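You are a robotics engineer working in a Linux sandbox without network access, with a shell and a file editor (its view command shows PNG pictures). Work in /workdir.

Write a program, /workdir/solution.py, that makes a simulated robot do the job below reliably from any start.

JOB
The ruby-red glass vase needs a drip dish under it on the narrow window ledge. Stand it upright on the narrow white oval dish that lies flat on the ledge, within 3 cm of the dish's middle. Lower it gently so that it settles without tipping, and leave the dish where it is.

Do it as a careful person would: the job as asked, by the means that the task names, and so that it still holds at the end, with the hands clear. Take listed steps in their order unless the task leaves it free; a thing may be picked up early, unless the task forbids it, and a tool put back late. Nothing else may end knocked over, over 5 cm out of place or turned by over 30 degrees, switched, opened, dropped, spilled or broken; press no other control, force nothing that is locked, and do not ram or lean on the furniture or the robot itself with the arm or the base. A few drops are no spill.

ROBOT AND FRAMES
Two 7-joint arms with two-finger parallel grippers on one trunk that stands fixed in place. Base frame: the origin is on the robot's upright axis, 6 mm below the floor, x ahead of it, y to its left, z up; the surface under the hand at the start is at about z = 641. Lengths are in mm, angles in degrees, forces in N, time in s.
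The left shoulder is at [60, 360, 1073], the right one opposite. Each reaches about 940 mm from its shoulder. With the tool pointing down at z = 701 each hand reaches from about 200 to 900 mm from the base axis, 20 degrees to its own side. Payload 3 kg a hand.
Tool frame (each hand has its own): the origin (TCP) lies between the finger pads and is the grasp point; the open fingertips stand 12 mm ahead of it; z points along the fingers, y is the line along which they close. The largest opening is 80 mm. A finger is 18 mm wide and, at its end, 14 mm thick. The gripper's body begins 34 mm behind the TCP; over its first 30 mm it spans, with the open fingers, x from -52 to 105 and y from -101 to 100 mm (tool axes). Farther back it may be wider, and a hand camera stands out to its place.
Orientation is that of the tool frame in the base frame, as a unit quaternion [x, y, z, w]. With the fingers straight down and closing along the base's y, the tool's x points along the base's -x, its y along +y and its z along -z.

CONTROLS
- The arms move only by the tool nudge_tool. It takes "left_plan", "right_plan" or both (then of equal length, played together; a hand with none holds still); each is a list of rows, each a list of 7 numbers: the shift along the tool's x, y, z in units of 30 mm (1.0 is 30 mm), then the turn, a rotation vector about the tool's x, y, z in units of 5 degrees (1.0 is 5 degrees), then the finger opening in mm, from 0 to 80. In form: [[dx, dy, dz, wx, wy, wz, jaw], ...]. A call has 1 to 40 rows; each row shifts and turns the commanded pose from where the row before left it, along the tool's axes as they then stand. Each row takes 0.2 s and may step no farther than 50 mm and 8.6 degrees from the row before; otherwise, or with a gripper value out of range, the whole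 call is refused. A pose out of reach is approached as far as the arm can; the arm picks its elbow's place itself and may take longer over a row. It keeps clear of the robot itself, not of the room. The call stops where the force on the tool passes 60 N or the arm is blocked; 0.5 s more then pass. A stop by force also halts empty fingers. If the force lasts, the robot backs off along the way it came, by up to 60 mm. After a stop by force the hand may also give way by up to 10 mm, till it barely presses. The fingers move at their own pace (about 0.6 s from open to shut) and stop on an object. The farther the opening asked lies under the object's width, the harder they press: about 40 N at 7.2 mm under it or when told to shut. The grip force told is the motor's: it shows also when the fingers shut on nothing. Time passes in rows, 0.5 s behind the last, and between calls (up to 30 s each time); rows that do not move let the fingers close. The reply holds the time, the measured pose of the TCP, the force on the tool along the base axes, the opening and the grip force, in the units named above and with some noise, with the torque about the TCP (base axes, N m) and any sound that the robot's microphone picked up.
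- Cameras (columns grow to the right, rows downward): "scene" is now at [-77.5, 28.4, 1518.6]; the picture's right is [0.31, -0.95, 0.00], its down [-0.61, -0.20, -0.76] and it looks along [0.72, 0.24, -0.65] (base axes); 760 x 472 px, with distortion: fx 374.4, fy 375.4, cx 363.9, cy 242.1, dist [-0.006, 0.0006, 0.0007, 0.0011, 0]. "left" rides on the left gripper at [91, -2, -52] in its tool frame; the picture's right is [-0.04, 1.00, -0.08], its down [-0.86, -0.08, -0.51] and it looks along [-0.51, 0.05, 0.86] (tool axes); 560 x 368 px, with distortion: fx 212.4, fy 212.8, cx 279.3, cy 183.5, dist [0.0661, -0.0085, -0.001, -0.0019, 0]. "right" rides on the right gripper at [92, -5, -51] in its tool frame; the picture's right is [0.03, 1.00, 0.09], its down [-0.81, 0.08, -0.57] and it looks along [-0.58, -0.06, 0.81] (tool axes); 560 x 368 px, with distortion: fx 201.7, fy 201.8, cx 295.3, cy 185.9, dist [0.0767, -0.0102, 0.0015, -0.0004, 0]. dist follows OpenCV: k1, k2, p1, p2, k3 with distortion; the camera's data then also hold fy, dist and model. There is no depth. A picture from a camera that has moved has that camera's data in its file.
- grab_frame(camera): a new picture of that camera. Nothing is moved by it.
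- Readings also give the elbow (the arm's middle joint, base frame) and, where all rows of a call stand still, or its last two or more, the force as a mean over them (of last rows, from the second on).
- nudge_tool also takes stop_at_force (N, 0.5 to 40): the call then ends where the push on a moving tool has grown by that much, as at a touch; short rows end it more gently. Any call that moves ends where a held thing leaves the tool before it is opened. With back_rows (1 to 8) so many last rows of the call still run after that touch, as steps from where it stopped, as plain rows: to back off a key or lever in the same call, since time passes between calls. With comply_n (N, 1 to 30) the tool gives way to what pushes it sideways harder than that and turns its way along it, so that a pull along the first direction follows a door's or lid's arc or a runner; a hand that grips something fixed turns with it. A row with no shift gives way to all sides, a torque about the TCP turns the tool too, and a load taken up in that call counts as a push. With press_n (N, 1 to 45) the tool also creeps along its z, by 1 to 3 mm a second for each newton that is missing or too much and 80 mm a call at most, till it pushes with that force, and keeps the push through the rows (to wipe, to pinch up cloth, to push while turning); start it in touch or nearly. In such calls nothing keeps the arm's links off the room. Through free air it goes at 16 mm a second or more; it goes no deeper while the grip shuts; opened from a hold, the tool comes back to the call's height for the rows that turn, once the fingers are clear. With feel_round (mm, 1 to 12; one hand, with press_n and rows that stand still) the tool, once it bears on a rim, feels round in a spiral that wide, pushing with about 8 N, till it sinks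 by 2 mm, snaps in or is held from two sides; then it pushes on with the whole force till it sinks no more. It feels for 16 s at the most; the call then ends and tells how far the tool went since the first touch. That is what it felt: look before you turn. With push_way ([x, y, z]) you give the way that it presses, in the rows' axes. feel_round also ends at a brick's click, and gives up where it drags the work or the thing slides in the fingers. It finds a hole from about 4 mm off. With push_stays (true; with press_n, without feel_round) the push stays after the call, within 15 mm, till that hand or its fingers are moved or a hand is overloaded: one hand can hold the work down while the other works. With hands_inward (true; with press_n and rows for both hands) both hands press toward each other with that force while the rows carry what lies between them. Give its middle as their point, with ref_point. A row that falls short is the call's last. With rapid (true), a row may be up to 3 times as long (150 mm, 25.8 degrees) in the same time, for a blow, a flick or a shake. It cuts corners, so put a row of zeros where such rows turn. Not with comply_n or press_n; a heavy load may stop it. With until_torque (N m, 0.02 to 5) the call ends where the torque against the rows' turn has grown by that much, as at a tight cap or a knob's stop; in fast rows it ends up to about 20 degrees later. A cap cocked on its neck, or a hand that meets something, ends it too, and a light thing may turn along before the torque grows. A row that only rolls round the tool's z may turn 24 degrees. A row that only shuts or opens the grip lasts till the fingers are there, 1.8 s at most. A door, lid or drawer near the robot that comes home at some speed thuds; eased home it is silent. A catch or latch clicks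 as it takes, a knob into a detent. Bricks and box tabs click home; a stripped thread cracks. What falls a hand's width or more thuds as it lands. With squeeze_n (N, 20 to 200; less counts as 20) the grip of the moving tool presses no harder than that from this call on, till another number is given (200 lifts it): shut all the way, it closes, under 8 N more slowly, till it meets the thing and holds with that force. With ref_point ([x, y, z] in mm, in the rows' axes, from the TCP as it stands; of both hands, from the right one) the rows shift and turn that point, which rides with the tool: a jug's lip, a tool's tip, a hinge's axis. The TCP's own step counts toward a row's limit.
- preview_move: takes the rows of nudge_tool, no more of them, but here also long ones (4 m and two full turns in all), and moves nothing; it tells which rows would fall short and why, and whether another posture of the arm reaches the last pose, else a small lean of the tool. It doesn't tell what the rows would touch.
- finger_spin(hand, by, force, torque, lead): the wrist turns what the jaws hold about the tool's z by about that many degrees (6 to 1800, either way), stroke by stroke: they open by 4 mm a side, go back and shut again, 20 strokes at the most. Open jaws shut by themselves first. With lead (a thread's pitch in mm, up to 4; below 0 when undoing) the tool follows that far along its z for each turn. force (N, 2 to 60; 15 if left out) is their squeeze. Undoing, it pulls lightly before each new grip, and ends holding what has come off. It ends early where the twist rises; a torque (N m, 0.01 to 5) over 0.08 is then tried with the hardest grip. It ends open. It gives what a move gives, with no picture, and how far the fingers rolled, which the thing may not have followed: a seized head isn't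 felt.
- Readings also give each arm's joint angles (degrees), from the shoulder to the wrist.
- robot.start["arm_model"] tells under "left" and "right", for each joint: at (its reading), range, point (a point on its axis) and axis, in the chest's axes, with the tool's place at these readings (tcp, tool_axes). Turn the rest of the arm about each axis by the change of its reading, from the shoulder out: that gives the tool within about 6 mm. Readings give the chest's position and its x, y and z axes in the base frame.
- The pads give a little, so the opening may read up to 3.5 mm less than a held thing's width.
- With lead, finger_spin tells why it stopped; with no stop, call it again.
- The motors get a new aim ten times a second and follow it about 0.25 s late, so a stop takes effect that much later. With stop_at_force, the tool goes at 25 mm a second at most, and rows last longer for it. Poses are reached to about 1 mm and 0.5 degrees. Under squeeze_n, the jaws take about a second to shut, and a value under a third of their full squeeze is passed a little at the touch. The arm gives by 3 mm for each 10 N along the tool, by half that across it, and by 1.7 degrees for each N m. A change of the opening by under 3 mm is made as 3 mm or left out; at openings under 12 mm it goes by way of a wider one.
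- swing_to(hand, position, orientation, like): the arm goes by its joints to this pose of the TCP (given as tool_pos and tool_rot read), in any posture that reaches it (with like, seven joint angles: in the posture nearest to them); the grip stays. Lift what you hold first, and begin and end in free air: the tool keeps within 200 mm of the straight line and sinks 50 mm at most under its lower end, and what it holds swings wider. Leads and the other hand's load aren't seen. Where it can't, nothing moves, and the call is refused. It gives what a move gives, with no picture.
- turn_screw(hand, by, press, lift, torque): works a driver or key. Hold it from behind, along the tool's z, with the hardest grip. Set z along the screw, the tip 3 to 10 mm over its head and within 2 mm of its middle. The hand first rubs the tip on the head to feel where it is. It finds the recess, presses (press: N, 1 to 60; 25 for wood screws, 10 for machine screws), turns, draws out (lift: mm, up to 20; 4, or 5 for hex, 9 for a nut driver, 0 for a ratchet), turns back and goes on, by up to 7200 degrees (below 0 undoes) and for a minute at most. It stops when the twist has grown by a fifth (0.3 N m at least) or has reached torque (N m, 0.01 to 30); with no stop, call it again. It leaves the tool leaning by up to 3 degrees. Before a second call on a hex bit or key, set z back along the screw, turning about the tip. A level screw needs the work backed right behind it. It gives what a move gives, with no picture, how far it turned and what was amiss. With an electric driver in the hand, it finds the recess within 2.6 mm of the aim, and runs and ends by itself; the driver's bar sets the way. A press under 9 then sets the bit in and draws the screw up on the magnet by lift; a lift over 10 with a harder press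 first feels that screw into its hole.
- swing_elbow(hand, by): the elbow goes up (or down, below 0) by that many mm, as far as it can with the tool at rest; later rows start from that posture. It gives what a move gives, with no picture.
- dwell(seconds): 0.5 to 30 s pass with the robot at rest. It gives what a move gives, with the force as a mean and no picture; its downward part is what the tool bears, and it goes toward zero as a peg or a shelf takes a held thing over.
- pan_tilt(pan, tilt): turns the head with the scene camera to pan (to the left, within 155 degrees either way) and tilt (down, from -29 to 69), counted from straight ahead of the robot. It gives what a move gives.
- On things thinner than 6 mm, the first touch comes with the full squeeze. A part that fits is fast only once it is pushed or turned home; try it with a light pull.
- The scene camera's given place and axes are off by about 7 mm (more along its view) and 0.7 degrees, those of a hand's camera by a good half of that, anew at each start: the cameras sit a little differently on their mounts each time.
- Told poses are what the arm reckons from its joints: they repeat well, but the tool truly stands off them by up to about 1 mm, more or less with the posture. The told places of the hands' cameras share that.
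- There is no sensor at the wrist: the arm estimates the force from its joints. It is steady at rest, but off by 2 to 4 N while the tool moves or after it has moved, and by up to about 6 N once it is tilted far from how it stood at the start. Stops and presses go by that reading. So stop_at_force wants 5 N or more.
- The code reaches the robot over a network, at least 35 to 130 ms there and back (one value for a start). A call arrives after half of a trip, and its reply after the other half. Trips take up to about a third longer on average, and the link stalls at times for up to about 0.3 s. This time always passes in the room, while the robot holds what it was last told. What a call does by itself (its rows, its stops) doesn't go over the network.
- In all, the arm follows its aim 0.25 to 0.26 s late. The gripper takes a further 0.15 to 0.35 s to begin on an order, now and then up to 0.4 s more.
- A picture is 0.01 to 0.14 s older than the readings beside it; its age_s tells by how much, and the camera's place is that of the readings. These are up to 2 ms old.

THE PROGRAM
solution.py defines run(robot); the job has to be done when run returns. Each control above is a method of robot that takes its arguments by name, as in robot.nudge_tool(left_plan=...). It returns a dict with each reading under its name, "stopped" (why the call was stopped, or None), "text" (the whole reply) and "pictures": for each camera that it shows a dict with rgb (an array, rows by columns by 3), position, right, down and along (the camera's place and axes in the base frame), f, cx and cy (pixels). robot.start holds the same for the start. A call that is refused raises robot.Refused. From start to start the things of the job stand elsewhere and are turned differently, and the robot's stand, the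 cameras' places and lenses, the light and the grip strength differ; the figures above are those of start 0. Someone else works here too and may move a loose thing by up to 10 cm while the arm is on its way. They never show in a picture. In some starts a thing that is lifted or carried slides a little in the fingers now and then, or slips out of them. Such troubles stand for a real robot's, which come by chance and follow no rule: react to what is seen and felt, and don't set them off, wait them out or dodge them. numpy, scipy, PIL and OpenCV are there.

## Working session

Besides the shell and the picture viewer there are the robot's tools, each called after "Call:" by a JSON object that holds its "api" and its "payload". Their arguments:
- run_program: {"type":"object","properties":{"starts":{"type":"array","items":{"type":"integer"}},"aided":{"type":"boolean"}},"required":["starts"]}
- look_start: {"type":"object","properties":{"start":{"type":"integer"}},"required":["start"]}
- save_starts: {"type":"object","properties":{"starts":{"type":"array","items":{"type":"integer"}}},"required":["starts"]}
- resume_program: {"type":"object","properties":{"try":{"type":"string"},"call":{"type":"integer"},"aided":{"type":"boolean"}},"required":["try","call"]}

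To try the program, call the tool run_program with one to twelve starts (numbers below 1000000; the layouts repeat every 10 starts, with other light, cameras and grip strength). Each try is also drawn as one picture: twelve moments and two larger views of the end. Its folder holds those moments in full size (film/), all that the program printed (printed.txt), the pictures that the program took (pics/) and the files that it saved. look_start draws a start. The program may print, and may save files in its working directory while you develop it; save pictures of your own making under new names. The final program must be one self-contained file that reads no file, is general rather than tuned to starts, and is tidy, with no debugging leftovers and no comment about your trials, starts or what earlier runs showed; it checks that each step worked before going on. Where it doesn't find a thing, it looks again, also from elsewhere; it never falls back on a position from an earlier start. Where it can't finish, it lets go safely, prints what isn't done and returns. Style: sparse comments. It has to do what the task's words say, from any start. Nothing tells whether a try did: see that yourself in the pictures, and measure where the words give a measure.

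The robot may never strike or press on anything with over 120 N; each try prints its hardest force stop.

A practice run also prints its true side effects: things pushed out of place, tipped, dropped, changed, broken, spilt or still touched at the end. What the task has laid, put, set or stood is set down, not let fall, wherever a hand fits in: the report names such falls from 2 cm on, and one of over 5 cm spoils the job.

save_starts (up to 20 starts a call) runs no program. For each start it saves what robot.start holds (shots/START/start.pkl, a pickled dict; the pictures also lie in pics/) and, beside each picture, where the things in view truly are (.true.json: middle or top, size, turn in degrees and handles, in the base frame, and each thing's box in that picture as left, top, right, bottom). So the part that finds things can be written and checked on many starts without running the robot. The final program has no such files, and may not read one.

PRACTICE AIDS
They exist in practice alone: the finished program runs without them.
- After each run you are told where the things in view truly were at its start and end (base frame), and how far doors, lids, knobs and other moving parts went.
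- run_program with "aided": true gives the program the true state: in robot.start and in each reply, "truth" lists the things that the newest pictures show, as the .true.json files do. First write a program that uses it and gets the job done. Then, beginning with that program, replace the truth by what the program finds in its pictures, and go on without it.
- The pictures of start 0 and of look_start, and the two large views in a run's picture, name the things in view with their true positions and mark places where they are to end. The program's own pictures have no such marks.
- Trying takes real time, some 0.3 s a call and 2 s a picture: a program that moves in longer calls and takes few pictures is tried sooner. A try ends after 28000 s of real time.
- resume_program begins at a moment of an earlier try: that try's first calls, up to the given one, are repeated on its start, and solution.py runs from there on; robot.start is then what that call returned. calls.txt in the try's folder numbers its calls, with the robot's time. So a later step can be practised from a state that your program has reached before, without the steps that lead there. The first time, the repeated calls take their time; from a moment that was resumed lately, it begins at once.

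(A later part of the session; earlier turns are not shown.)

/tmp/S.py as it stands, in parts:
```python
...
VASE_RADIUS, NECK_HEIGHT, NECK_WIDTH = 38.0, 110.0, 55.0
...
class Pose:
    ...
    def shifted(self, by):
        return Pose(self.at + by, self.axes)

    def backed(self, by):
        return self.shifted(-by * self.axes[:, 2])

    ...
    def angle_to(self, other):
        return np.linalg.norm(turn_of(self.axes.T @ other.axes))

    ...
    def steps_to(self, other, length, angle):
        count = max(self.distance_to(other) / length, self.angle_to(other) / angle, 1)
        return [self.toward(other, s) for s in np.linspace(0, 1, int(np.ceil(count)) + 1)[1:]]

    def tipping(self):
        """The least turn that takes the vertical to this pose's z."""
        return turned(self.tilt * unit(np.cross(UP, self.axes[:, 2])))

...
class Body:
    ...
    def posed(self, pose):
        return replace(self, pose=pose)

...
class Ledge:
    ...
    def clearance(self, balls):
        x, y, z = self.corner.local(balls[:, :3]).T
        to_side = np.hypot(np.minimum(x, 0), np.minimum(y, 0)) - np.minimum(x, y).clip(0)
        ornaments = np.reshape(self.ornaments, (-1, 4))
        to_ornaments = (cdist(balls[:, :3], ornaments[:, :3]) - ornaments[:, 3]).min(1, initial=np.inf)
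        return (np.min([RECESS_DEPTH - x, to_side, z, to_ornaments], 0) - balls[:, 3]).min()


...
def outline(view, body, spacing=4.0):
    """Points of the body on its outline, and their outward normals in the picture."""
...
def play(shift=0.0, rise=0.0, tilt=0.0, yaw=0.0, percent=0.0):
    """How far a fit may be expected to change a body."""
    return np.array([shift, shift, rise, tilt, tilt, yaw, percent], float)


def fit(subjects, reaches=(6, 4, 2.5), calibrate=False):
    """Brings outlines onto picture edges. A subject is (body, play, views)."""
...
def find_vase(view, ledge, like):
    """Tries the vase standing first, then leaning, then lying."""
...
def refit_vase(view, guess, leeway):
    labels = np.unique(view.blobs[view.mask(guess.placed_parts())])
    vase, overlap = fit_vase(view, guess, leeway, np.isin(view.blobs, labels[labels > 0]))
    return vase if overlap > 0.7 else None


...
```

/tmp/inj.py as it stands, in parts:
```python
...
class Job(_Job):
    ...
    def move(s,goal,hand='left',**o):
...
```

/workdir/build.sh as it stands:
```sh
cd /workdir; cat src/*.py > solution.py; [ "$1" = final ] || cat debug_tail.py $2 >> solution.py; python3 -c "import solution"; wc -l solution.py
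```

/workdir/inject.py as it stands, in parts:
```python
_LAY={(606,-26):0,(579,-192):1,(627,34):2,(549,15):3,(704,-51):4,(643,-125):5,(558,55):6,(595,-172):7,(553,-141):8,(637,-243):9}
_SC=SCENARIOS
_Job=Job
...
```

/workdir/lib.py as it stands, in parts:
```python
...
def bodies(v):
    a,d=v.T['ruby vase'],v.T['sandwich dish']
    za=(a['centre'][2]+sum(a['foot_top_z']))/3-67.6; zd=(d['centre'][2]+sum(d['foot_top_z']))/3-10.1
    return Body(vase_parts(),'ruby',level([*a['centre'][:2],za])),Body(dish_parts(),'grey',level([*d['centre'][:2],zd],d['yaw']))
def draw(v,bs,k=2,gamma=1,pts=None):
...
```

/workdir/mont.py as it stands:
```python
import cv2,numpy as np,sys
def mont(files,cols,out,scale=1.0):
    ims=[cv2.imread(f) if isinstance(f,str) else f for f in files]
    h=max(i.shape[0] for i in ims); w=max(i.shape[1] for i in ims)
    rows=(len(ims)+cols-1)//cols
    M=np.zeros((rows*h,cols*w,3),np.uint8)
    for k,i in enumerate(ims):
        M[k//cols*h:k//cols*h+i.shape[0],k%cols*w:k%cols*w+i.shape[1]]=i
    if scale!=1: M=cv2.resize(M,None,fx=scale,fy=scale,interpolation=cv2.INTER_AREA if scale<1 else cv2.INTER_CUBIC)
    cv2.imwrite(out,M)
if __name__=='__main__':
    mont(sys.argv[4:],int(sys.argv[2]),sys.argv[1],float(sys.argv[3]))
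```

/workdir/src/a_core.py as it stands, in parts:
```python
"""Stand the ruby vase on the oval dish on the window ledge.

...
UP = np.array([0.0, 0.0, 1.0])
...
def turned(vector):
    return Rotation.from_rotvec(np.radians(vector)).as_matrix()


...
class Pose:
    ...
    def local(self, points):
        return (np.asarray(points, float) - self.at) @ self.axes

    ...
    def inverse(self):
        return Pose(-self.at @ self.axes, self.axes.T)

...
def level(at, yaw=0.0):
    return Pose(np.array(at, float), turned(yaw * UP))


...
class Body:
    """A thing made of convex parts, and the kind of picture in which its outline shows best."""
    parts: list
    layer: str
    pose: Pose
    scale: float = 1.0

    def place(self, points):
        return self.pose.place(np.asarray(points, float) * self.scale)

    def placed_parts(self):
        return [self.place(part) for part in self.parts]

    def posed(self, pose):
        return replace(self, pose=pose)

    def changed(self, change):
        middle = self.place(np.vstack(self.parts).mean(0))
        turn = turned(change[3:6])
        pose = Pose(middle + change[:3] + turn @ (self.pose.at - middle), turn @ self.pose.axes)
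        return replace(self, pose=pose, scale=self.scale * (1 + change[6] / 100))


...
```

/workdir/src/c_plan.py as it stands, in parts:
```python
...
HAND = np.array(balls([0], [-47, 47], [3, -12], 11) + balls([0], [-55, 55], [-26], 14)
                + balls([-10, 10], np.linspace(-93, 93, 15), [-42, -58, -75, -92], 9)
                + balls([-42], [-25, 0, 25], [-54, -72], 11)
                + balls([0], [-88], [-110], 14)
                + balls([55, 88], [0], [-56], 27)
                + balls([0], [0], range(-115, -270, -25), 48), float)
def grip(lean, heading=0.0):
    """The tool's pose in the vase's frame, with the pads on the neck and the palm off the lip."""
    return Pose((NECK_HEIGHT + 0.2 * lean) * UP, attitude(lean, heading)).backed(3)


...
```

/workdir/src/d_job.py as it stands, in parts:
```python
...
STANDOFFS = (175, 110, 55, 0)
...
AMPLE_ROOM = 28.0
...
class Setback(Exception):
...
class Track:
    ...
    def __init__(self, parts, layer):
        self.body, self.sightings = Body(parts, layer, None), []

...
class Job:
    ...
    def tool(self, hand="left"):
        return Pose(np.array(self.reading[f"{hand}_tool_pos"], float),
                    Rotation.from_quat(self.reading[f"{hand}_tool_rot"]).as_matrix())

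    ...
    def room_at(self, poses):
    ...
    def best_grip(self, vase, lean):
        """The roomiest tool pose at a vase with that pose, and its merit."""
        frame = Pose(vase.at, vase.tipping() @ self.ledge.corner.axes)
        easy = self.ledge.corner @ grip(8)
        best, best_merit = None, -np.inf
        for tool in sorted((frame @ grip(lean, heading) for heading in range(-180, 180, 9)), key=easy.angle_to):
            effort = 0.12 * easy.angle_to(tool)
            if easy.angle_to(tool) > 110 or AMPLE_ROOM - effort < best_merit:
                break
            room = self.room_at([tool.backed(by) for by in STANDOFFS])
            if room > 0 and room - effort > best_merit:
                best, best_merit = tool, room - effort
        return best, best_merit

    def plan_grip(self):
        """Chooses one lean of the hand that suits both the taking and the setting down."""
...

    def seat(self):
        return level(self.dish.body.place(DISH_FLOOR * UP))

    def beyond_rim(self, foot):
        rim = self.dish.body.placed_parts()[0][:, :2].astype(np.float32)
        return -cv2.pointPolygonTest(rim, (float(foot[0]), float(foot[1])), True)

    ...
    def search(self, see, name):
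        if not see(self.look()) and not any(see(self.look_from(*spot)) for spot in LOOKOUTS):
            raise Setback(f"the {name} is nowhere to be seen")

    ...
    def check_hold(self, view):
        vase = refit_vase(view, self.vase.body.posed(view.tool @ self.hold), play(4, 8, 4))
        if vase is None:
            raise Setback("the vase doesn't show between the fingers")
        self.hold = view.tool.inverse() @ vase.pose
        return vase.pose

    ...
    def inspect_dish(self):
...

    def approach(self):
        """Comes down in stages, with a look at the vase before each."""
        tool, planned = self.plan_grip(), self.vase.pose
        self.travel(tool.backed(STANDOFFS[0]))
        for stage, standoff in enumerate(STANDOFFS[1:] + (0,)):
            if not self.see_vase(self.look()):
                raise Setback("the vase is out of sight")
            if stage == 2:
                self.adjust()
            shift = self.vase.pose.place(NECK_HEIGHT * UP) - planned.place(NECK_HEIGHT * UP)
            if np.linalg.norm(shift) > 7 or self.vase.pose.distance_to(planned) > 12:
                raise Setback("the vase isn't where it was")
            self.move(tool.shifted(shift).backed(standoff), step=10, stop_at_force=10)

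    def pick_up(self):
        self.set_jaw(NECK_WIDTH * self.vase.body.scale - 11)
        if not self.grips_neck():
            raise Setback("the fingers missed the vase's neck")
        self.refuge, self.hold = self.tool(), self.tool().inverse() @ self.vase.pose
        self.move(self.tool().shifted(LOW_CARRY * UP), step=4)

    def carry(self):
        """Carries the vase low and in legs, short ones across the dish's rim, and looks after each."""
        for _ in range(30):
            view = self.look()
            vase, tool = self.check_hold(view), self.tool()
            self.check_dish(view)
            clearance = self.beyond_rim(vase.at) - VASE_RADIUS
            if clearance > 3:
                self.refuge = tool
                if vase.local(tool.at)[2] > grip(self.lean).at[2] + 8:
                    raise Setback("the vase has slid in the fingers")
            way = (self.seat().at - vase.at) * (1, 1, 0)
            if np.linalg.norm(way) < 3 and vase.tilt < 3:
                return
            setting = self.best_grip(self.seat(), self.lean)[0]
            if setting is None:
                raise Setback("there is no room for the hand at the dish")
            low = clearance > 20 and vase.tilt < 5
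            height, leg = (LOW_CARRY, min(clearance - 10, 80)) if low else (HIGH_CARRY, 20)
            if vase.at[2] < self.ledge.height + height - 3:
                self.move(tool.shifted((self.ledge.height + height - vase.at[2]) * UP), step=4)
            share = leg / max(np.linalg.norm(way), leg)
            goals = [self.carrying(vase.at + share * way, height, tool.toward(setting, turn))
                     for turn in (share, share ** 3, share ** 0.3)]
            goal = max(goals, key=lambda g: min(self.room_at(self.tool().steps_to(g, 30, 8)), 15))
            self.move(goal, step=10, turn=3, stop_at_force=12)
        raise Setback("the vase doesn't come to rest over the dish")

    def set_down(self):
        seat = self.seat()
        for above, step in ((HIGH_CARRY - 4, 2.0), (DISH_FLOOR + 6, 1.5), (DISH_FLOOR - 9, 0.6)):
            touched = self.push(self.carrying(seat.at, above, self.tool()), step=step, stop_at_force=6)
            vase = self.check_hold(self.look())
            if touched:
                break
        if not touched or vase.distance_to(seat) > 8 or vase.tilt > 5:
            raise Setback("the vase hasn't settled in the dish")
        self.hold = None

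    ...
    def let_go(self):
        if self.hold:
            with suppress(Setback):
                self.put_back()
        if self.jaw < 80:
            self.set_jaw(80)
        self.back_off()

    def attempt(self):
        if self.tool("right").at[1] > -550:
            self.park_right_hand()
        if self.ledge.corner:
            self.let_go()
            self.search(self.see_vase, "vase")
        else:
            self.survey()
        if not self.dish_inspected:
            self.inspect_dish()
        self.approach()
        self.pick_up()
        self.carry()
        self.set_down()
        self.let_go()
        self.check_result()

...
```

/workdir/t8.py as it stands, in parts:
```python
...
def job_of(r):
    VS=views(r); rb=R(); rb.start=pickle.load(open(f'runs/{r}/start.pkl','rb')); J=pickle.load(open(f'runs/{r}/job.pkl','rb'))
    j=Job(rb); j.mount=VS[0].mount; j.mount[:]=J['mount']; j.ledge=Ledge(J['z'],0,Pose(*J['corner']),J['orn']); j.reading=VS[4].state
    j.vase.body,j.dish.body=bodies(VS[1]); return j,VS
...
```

View /workdir/v/h1.png

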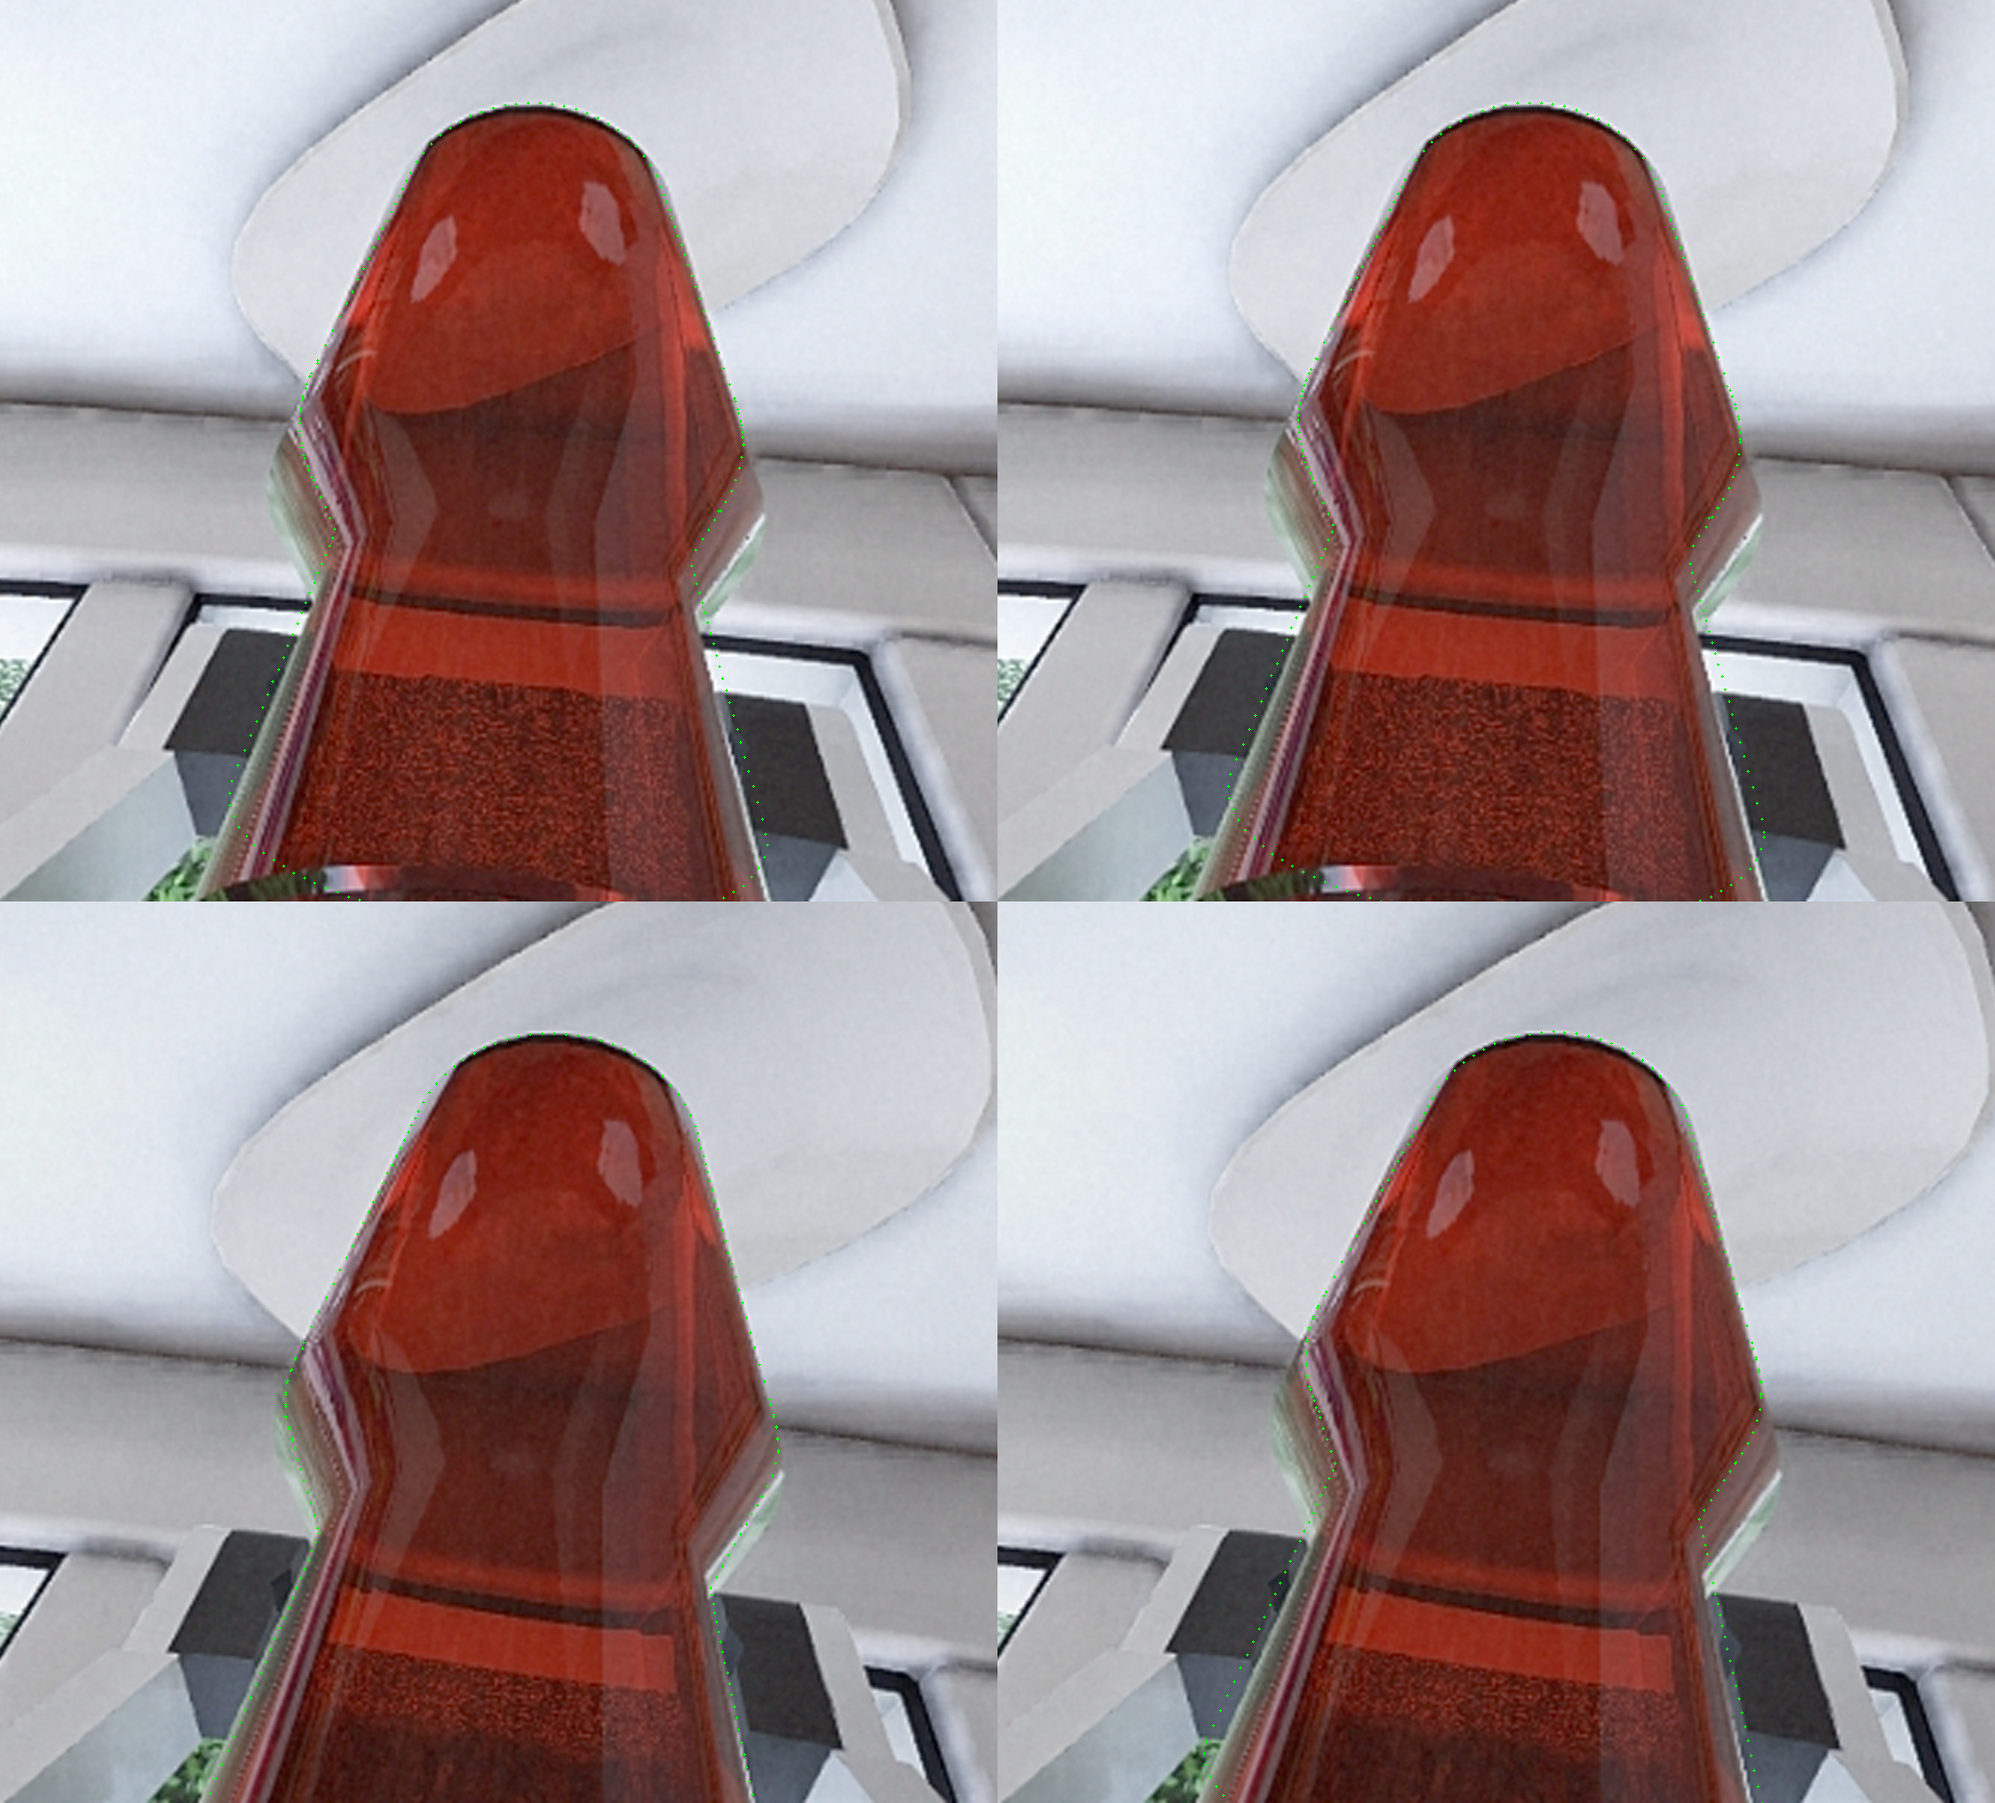

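```bash
cd /workdir && python3 - <<'E'
import re
p='src/a_core.py'; s=open(p).read()
s=s.replace("""    scale: float = 1.0

    def place""","""    scale: float = 1.0
    pivot: float = 0.0  # the height about which a fit turns and scales it

    def place""")
s=s.replace("""        middle = self.place(np.vstack(self.parts).mean(0))
        turn = turned(change[3:6])
        pose = Pose(middle + change[:3] + turn @ (self.pose.at - middle), turn @ self.pose.axes)""","""        pivot, turn = self.place(self.pivot * UP), turned(change[3:6])
        pose = Pose(pivot + change[:3] + turn @ (self.pose.at - pivot), turn @ self.pose.axes)""")
open(p,'w').write(s)
p='src/d_job.py'; s=open(p).read()
s=s.replace("""        self.body, self.sightings = Body(parts, layer, None), []""","""        self.body, self.sightings = Body(parts, layer, None, pivot=np.vstack(parts)[:, 2].mean()), []""")
open(p,'w').write(s)
p='lib.py'; s=open(p).read()
s=s.replace("level([*a['centre'][:2],za]))","level([*a['centre'][:2],za]),pivot=82.7)").replace("d['yaw']))","d['yaw']),pivot=19)")
open(p,'w').write(s)
E
cat > t10.py <<'E'
from t8 import *
import os
from multiprocessing import Pool
VAR={'old':(82.7,4),'p1':(112,1.0),'p.4':(112,.4),'p.15':(112,.15)}
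def one(r):
    j,VS=job_of(r); res=[]; H=None
    for i,v in enumerate(VS):
        if 'ruby vase' not in v.T: continue
        c=np.array(v.T['ruby vase']['centre'])
        if v.tag=='approach':
            h=v.tool.inverse()@level([*c[:2],c[2]-67.6-1.5]); H={k:h for k in VAR}; H0=h
        if ('carry' in v.tag or 'set_down' in v.tag) and H:
            row=[]
            for k,(pv,sh) in VAR.items():
                b=refit_vase(v,replace(j.vase.body,pose=v.tool@H[k],pivot=pv),play(sh,8,4))
                if b is None: row.append([99]*4); continue
                H[k]=v.tool.inverse()@b.pose
                row.append([*(b.place(67.6*UP)-c),b.pose.tilt-v.T['ruby vase']['tilt']])
            res.append((r,i,np.array(row),v.tool.local(c)-H0.place(69.1*UP)))
    return res
runs=[os.path.basename(d) for d in sorted(glob.glob('runs/00[567]_*'))]
with Pool(2) as p: R_=sum(p.map(one,runs),[])
E_=np.array([x[2] for x in R_]); print(len(E_))
for n,k in enumerate(VAR): print(k,'mean',E_[:,n].mean(0),'sd',E_[:,n].std(0),'max',np.abs(E_[:,n]).max(0))
for r,i,e,d in R_:
    if np.abs(e[:,2]).max()>4 or np.abs(e[:,3]).max()>2: print(r,i,e[:,2],e[:,3],'moved',d)
print('largest true in-hand moves'); 
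seen={}
for r,i,e,d in R_:
    if np.linalg.norm(d)>4 and np.linalg.norm(d-seen.get(r,0))>3: print(r,i,d); seen[r]=d
E
time OMP_NUM_THREADS=1 python3 t10.py
```

```text
269
old mean [-0.07  0.15 -0.7  -0.01] sd [0.64 0.5  1.84 0.63] max [ 1.96  1.65 12.39  2.91]
p1 mean [-0.07  0.15 -0.72 -0.01] sd [0.62 0.5  1.85 0.63] max [ 1.85  1.61 12.51  2.92]
p.4 mean [-0.05  0.15 -0.69  0.02] sd [0.58 0.5  1.71 0.61] max [ 1.53  1.68 12.3   2.81]
p.15 mean [ 0.04  0.15 -0.47  0.34] sd [0.53 0.49 0.77 0.57] max [1.32 1.56 3.41 2.13]
005_start39 15 [-0.76 -0.8  -0.81 -0.81] [1.08 1.57 1.95 2.1 ] moved [ 0.33 -1.11  0.25]
005_start39 16 [-0.72 -0.64 -0.64 -0.67] [1.04 1.37 1.9  2.13] moved [ 0.33 -1.11  0.25]
007_start50 15 [-12.39 -12.51  -1.86  -1.79] [2.89 2.54 0.15 0.46] moved [ 2.36 -1.85  5.43]
007_start50 16 [-12.33 -12.37 -12.3   -0.6 ] [-2.91 -2.91 -2.39  0.16] moved [ 2.63 -1.96  4.63]
007_start50 17 [-11.59 -11.58 -11.56   0.39] [-2.91 -2.92 -2.75  0.05] moved [ 2.29 -1.42  5.49]
007_start50 18 [-11.81 -11.86 -11.83   0.05] [-2.91 -2.87 -2.8   0.24] moved [ 2.86 -1.59  5.12]
007_start50 19 [-11.44 -11.43 -11.48  -0.72] [-2.47 -2.54 -2.34  0.62] moved [ 2.09 -1.52  5.55]
007_start50 20 [-11.36 -11.37 -11.37  -0.44] [-2.77 -2.74 -2.81 -0.14] moved [ 1.85 -1.72  5.02]
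007_start57 12 [-0.43 -0.43 -4.61 -0.25] [0.17 0.15 0.57 1.12] moved [1.08 0.51 1.05]
largest true in-hand moves
005_start35 12 [ 7.06  0.71 14.78]
006_start7 11 [ 3.85  0.53 12.9 ]
007_start50 13 [ 2.59 -1.27  5.62]
007_start52 19 [3.41 1.23 3.85]
007_start55 21 [ 5.57  1.64 10.85]
007_start56 11 [ 2.23 -0.04 14.04]
007_start57 16 [ 3.87 -3.21  6.56]
007_start59 16 [ 4.07 -1.36 11.61]
real	0m34.652s
user	1m3.004s
sys	0m1.214s
```

```bash
cd /workdir && python3 - <<'E'
s=open('t10.py').read()
s=s.replace("VAR={'old':(82.7,4),'p1':(112,1.0),'p.4':(112,.4),'p.15':(112,.15)}","VAR={'a':(.15,1,(2.5,)),'b':(0,1,(2.5,)),'c':(0.0,.4,(2.5,)),'d':(.15,.4,(2.5,))}")
s=s.replace("for k,(pv,sh) in","for k,(sh,sh2,re_) in").replace("pivot=pv","pivot=110")
s=s.replace("                H[k]=v.tool","                b,=fit([(b,play(sh2,4,2),[v])],re_)\n                H[k]=v.tool")
s=s[:s.index("print('largest")]
open('t10b.py','w').write(s)
E
time OMP_NUM_THREADS=1 python3 t10b.py
```

```text
269
a mean [-0.09  0.14 -0.46  0.03] sd [0.6  0.5  0.8  0.49] max [1.84 1.6  4.78 1.77]
b mean [-0.09  0.14 -0.44  0.03] sd [0.6  0.5  0.76 0.49] max [1.84 1.61 4.71 1.79]
c mean [-0.06  0.14 -0.46  0.07] sd [0.56 0.5  0.78 0.5 ] max [1.35 1.7  4.74 2.04]
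d mean [-0.06  0.14 -0.47  0.05] sd [0.57 0.5  0.81 0.5 ] max [1.41 1.67 4.75 2.01]
005_start39 15 [-0.78 -0.78 -0.78 -0.77] [1.77 1.79 2.04 2.01] moved [ 0.33 -1.11  0.25]
007_start57 12 [-4.78 -4.71 -4.74 -4.75] [0.82 0.81 0.52 0.67] moved [1.08 0.51 1.05]
real	0m34.132s
user	1m1.639s
sys	0m1.375s
```

```bash
cd /workdir && cat runs/007_start55/printed.txt | cut -c1-200; grep -n -B8 -A6 "stopped in row" runs/007_start55/log.txt | grep -v "est vase" | cut -c1-210 | head -60; echo; grep "look" runs/007_start59/log.txt | cut -c1-150 | awk 'NR%3==0'
```

```text
scenario ('spot', 45, -570)
Setback: the vase slipped out of the fingers.
spot merit 20.317955864715337
Setback: stopped in row 16 (left hand): the force on the tool changed by as much as was asked; the commanded pose now lies on the row's line, as far along as the tool got.
Setback: the vase has slid in the fingers.
Done: the vase stands 1 mm from the dish's middle.
61-74.0 approach [647.4, -123.8, 750.3] F[0.2, 2.1, 0.7] gap 79.9 0.2 q[29, 60, 13, 80, -45, 29, 63] None
62-75.4 pick_up/set_jaw [647.3, -123.7, 749.4] F[0.2, 1.8, 1.2] gap 54.0 41.0 q[29, 60, 13, 80, -45, 30, 63] None
64-76.9 pick_up [647.8, -123.8, 764.8] F[-1.1, 2.8, 0.7] gap 55.7 41.0 q[29, 58, 14, 81, -44, 30, 63] None
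66-81.4  [586.8, -53.6, 765.0] F[0.4, -0.5, 6.1] gap 55.4 41.5 q[27, 45, 9, 105, -53, 19, 74] None
68:85.2  [587.2, -52.0, 764.7] F[-1.5, 2.3, 2.2] gap 55.4 40.6 q[8, 50, 26, 106, -55, 14, 26] stopped in row 16 (left hand): the force on the tool changed by as much as was asked; the commanded pose now lies on
70:86.9 let_go/put_back [587.8, -52.1, 764.4] F[-0.6, 0.8, 0.4] gap 55.4 41.2 q[8, 50, 26, 106, -54, 14, 26] stopped in row 5 (left hand): the force on the tool changed by as much as was asked; the commanded po
72-88.3 let_go/set_jaw [587.8, -52.1, 764.4] F[-0.3, 0.1, -0.2] gap 79.4 0.0 q[8, 50, 26, 106, -54, 14, 26] None
73-92.6 let_go/back_off [567.5, -29.3, 848.0] F[0.1, 2.1, 0.3] gap 79.4 0.1 q[-1, 37, 35, 118, -48, 17, 21] None
74-  #15 look search [('ruby', [592.0, -57.0, 702.0], 0, 635.0), ('sand', [591.0, 326.0, 645.0], 0, 635.0)]
76-95.4 approach/travel [566.4, -29.7, 948.5] F[-0.9, 1.2, -0.2] gap 79.4 0.0 q[-13, 27, 50, 120, -35, 26, 12] None
--
93-112.8 pick_up [591.2, -56.2, 763.9] F[-1.3, 2.2, -2.6] gap 55.4 41.3 q[21, 47, 18, 102, -61, 27, 86] None
95-  #20 look carry [('ruby', [591.0, -57.0, 717.0], 0, 649.0), ('sand', [591.0, 326.0, 645.0], 0, 635.0)]
97-117.7 carry [590.7, 24.1, 763.4] F[-0.6, 0.8, 1.5] gap 57.6 41.6 q[18, 42, 14, 111, -64, 24, 97] None
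99-  #21 look carry [('ruby', [591.0, 24.0, 702.0], 0, 635.0), ('sand', [591.0, 326.0, 645.0], 0, 635.0)]
101:120.1 let_go/put_back [590.6, 24.1, 763.4] F[-1.5, 0.6, 2.3] gap 57.4 40.8 q[18, 42, 14, 111, -64, 24, 97] stopped in row 5 (left hand): the force on the tool changed by as much as was asked; the commanded 
103-121.5 let_go/set_jaw [590.6, 24.2, 763.3] F[-1.3, 0.5, 1.5] gap 79.9 0.0 q[18, 42, 14, 111, -64, 24, 97] None
104-125.8 let_go/back_off [559.9, 18.5, 848.1] F[-0.4, 2.0, -0.6] gap 79.9 0.1 q[15, 28, 20, 121, -55, 28, 92] None
105-  #22 look search [('ruby', [591.0, 24.0, 702.0], 0, 635.0), ('sand', [591.0, 326.0, 645.0], 0, 635.0)]
107-128.5 approach/travel [559.6, 19.1, 947.8] F[1.2, 1.7, 0.6] gap 79.9 0.1 q[10, 16, 27, 123, -39, 35, 78] None
--
170-170.2 set_down [589.2, 326.1, 771.0] F[-0.3, 1.0, -2.7] gap 55.2 41.0 q[-6, 30, 7, 131, -33, 15, 78] None
172-  #38 look set_down [('ruby', [591.0, 326.0, 725.0], 1, 657.0), ('sand', [591.0, 326.0, 645.0], 0, 635.0)]
174-172.9 set_down [589.1, 324.9, 757.4] F[-0.2, 1.7, -1.9] gap 55.2 41.1 q[-5, 32, 6, 130, -36, 15, 81] None
176-  #39 look set_down [('ruby', [591.0, 325.0, 711.0], 0, 643.0), ('sand', [591.0, 326.0, 645.0], 0, 635.0)]
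178:176.3 set_down [589.5, 325.1, 753.1] F[-0.5, 2.2, -2.9] gap 55.2 40.8 q[-5, 33, 5, 130, -36, 14, 81] stopped in row 13 (left hand): the force on the tool changed by as much as was asked; the commanded pose 
180-  #40 look set_down [('ruby', [591.0, 325.0, 707.0], 0, 640.0), ('sand', [591.0, 326.0, 645.0], 0, 635.0)]
182-178.0 let_go/set_jaw [589.6, 325.1, 753.0] F[-1.2, 1.8, 0.4] gap 79.9 0.0 q[-6, 33, 6, 130, -36, 14, 80] None
183-182.8 let_go/back_off [577.9, 315.7, 851.7] F[-0.7, 2.5, 0.2] gap 79.9 0.0 q[-11, 17, 15, 136, -25, 24, 71] None
184-  #41 look check_result/search [('ruby', [591.0, 325.0, 707.0], 0, 640.0), ('sand', [591.0, 326.0, 645.0], 0, 635.0)]

  #0 look survey/look_from [('ruby', [637.0, -243.0, 702.0], 0, 634.0), ('sand', [592.0, -30.0, 645.0], 0, 634.0)]
10.0 survey/look_from/travel [390.2, -120.2, 955.9] F[-0.6, 1.3, -0.2] gap 79.9 0.0 q[26, 15, 31, 120, -14, 46, 61] None
  #3 look survey/<genexpr>/look_from [('ruby', [637.0, -243.0, 702.0], 0, 634.0), ('sand', [592.0, -30.0, 645.0], 0, 634.0)]
  #6 look approach [('ruby', [637.0, -243.0, 702.0], 0, 634.0), ('sand', [592.0, -30.0, 645.0], 0, 634.0)]
  #9 look approach [('ruby', [637.0, -243.0, 702.0], 0, 634.0), ('sand', [592.0, -30.0, 645.0], 0, 634.0)]
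  #12 look approach [('ruby', [572.0, -267.0, 702.0], 0, 634.0), ('sand', [593.0, -26.0, 645.0], 0, 634.0)]
  #15 look carry [('ruby', [573.0, -268.0, 716.0], 0, 648.0), ('sand', [593.0, -26.0, 645.0], 0, 634.0)]
  #18 look approach [('ruby', [578.0, -187.0, 702.0], 0, 634.0), ('sand', [593.0, -26.0, 645.0], 0, 634.0)]
  #21 look approach [('ruby', [578.0, -187.0, 702.0], 0, 634.0), ('sand', [593.0, -26.0, 645.0], 0, 634.0)]
  #24 look carry [('ruby', [583.0, -147.0, 729.0], 0, 661.0), ('sand', [593.0, -26.0, 645.0], 0, 634.0)]
  #27 look carry [('ruby', [586.0, -88.0, 728.0], 0, 660.0), ('sand', [593.0, -26.0, 645.0], 0, 634.0)]
  #30 look carry [('ruby', [593.0, -28.0, 728.0], 0, 660.0), ('sand', [593.0, -26.0, 645.0], 0, 634.0)]
  #33 look set_down [('ruby', [592.0, -26.0, 707.0], 0, 639.0), ('sand', [593.0, -26.0, 645.0], 0, 634.0)]
```

```bash
cd /workdir && cp -r src /tmp/src_bak && python3 - <<'E'
p='src/d_job.py'; s=open(p).read()
s=s.replace('''        vase = refit_vase(view, self.vase.body.posed(view.tool @ self.hold), play(4, 8, 4))
        if vase is None:
            raise Setback("the vase doesn't show between the fingers")
''','''        """The neck is first kept between the pads, lest the red core's edge be taken for the outline."""
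        held = replace(self.vase.body, pose=view.tool @ self.hold, pivot=NECK_HEIGHT)
        vase = refit_vase(view, held, play(0, 8, 4))
        if vase is None:
            raise Setback("the vase doesn't show between the fingers")
        vase, = fit([(vase, play(1, 4, 2), [view])], (2.5,))
''')
open(p,'w').write(s)
p='src/c_plan.py'; s=open(p).read()
s=s.replace("0.2 * lean)","0.2 * abs(lean))")
open(p,'w').write(s)
E
cat > t11.py <<'E'
from t8 import *
from multiprocessing import Pool
def bg(j,vase,lean,lim):
    frame = Pose(vase.at, vase.tipping() @ j.ledge.corner.axes); easy = j.ledge.corner @ grip(8)
    best, bm = None, -np.inf
    for tool in sorted((frame @ grip(lean, h) for h in range(-180, 180, 9)), key=easy.angle_to):
        effort = 0.12 * easy.angle_to(tool)
        if easy.angle_to(tool) > lim or AMPLE_ROOM - effort < bm: break
        if j.ledge.clearance(np.column_stack([tool.place(HAND[:, :3]), HAND[:, 3]]))<=0: continue
        room = j.room_at([tool.backed(by) for by in STANDOFFS])
        if room > 0 and room - effort > bm: best, bm = tool, room - effort
    return best,bm
def one(s):
    j,VS=job_of(f'005_start{s}'); c=j.ledge.corner; seat=j.seat(); out=[]
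    goals={l:bg(j,seat,l,130)[0] for l in (35,48,65,80,-65,-80)}
    d=c.local(seat.at)
    for a in range(0,360,30):
        m=np.array([np.cos(np.radians(a)),np.sin(np.radians(a)),0]); mid=c.place([60,d[1]-180,37]); m=c.axes@m
        v=Pose(mid-68*m,turned(90*np.cross(UP,m))); row=''
        for l,g in goals.items():
            t,_=bg(j,v,l,130)
            if not g: row+='g'; continue
            if not t: row+='t'; continue
            h=grip(l).inverse(); path=[t.backed(b) for b in STANDOFFS]+[p@grip(l) for p in (t@h).shifted(25*UP).steps_to((g@h).shifted(30*UP),30,10)]
            row+='+' if j.room_at(path)>0 else 'p'
        out.append(row)
    return f'{s} {np.round(d[:2])} '+' '.join(out)
with Pool(2) as p: print('\n'.join(p.map(one,range(30,40))))
for r in ('007_start56','007_start53'):
    j,VS=job_of(r); v=[v for v in VS if 'search' in v.tag][-1]; b=find_vase(v,j.ledge,j.vase.body); print(r,j.ledge.corner.local(b.place(67.6*UP)),j.ledge.corner.axes.T@b.pose.axes[:,2],b.place(67.6*UP),v.T['ruby vase']['centre'],j.ledge.corner.local(j.seat().at))
E
time OMP_NUM_THREADS=1 python3 t11.py
```

```text
30 [  66. -219.] tgggtt tgggtt tgggtt tggg++ +ggg++ tggg++ tggg++ tggg++ +ggg++ tgggtt tgggtt tgggtt
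31 [  85. -145.] tggggg tggggg tggggg tggggg +ggggg tggggg tggggg tggggg pggggg tggggg tggggg tggggg
32 [  81. -139.] tggggg tggggg tggggg tggggg +ggggg tggggg tggggg tggggg pggggg tggggg tggggg tggggg
33 [  48. -166.] ttggtt ttggtt ttggtt tpgg++ ++gg++ ttgg++ ttgg++ ttgg++ p+gg++ t+ggtt ttggtt ttggtt
34 [  80. -230.] tggggt tggggt tgggg+ tggggp pggggp tggggp tgggg+ tgggg+ +gggg+ tggggt tggggt tggggt
35 [ 62. -98.] ggggtt ggggtt ggggtt gggg++ gggg++ gggg++ gggg++ gggg++ gggg++ ggggtt ggggtt ggggtt
36 [  34. -192.] ggggtt ggggtt ggggtt gggg++ ggggp+ gggg++ gggg++ gggg++ gggg++ ggggtt ggggtt ggggtt
37 [  44. -128.] tgggtt tgggtt tgggt+ tggg++ tggg++ tggg++ tggg++ tggg++ +ggg++ tgggtt tgggtt tgggtt
38 [  54. -172.] ttggtt ttggtt ttggt+ tpgg++ +pgg++ ttgg++ ttgg++ ttgg++ ++gg++ ttggtt ttggtt ttggtt
39 [  66. -355.] ttgggg ttgggg ttgggg ppgggg tpgggg ttgggg ttgggg ttgggg ttgggg ttgggg ttgggg ttgggg
007_start56 [  25.62 -401.55   37.37] [-0.08 -1.   -0.03] [530.72  73.68 670.85] [531.0, 78.0, 673.0] [  37.02 -189.16    6.75]
007_start53 [  51.79 -488.9    31.32] [-0.13 -0.99  0.06] [ 555.17 -115.21  669.4 ] [551.0, -111.0, 677.0] [  46.34 -161.62    6.16]
real	0m15.569s
user	0m23.911s
sys	0m0.587s
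```

```bash
cd /workdir && python3 - <<'E'
p='src/d_job.py'; s=open(p).read()
s=s.replace('''    def seat(self):''','''    def plan_righting(self):
        """Tool poses from a grip on the lying vase to where it hangs upright over a spot to stand on."""
        corner = self.ledge.corner
        x, y, _ = corner.local(self.vase.pose.place(70 * UP))
        spot = level(corner.place([max(x, 15), y, 0]))
        if self.beyond_rim(spot.at) < VASE_RADIUS + 5:
            spot = self.seat()
        for lean in (-65, -80, 48, 35):
            ends = [self.best_grip(pose, lean)[0] for pose in (self.vase.pose, spot)]
            if all(ends):
                lying, upright = ((tool @ grip(lean).inverse()).shifted(20 * UP) for tool in ends)
                path = ends[:1] + [pose @ grip(lean) for pose in [lying] + lying.steps_to(upright, 30, 15)]
                if self.room_at(path) > 0:
                    return path
        raise Setback("the vase lies where the hand can't stand it up")

    def seat(self):''')
s=s.replace('''    def approach(self):
        """Comes down in stages, with a look at the vase before each."""
        tool, planned = self.plan_grip(), self.vase.pose
''','''    def approach(self, tool):
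        """Comes down in stages, with a look at the vase before each."""
        planned = self.vase.pose
''')
s=s.replace('''    def carry(self):''','''    def stand_up(self):
        path = self.plan_righting()
        self.approach(path[0])
        self.pick_up()
        for tool in path[1:]:
            self.move(tool, step=10, turn=3, stop_at_force=12)
        self.refuge = self.tool()
        self.let_go()
        self.search(self.see_vase, "vase")

    def carry(self):''')
s=s.replace('''        if not self.dish_inspected:
            self.inspect_dish()
        self.approach()
''','''        if self.vase.pose.tilt > 45:
            self.stand_up()
        if not self.dish_inspected:
            self.inspect_dish()
        self.approach(self.plan_grip())
''')
s=s.replace("easy.angle_to(tool) > 110","easy.angle_to(tool) > 125")
open(p,'w').write(s)
E
sed "s/SCENARIOS/{0:('blip',95),1:('drop',75),2:('tip',70,-330,40),3:('tip',55,-380,40),6:('drop',85),7:('drop',70),8:('drop',60),9:('drop',80)}/" inject.py > /tmp/inj.py; bash build.sh dev /tmp/inj.py; grep scenario runs/007_start53/printed.txt
```

```text
1042 solution.py
scenario ('tip', 60, -400, 35)
```

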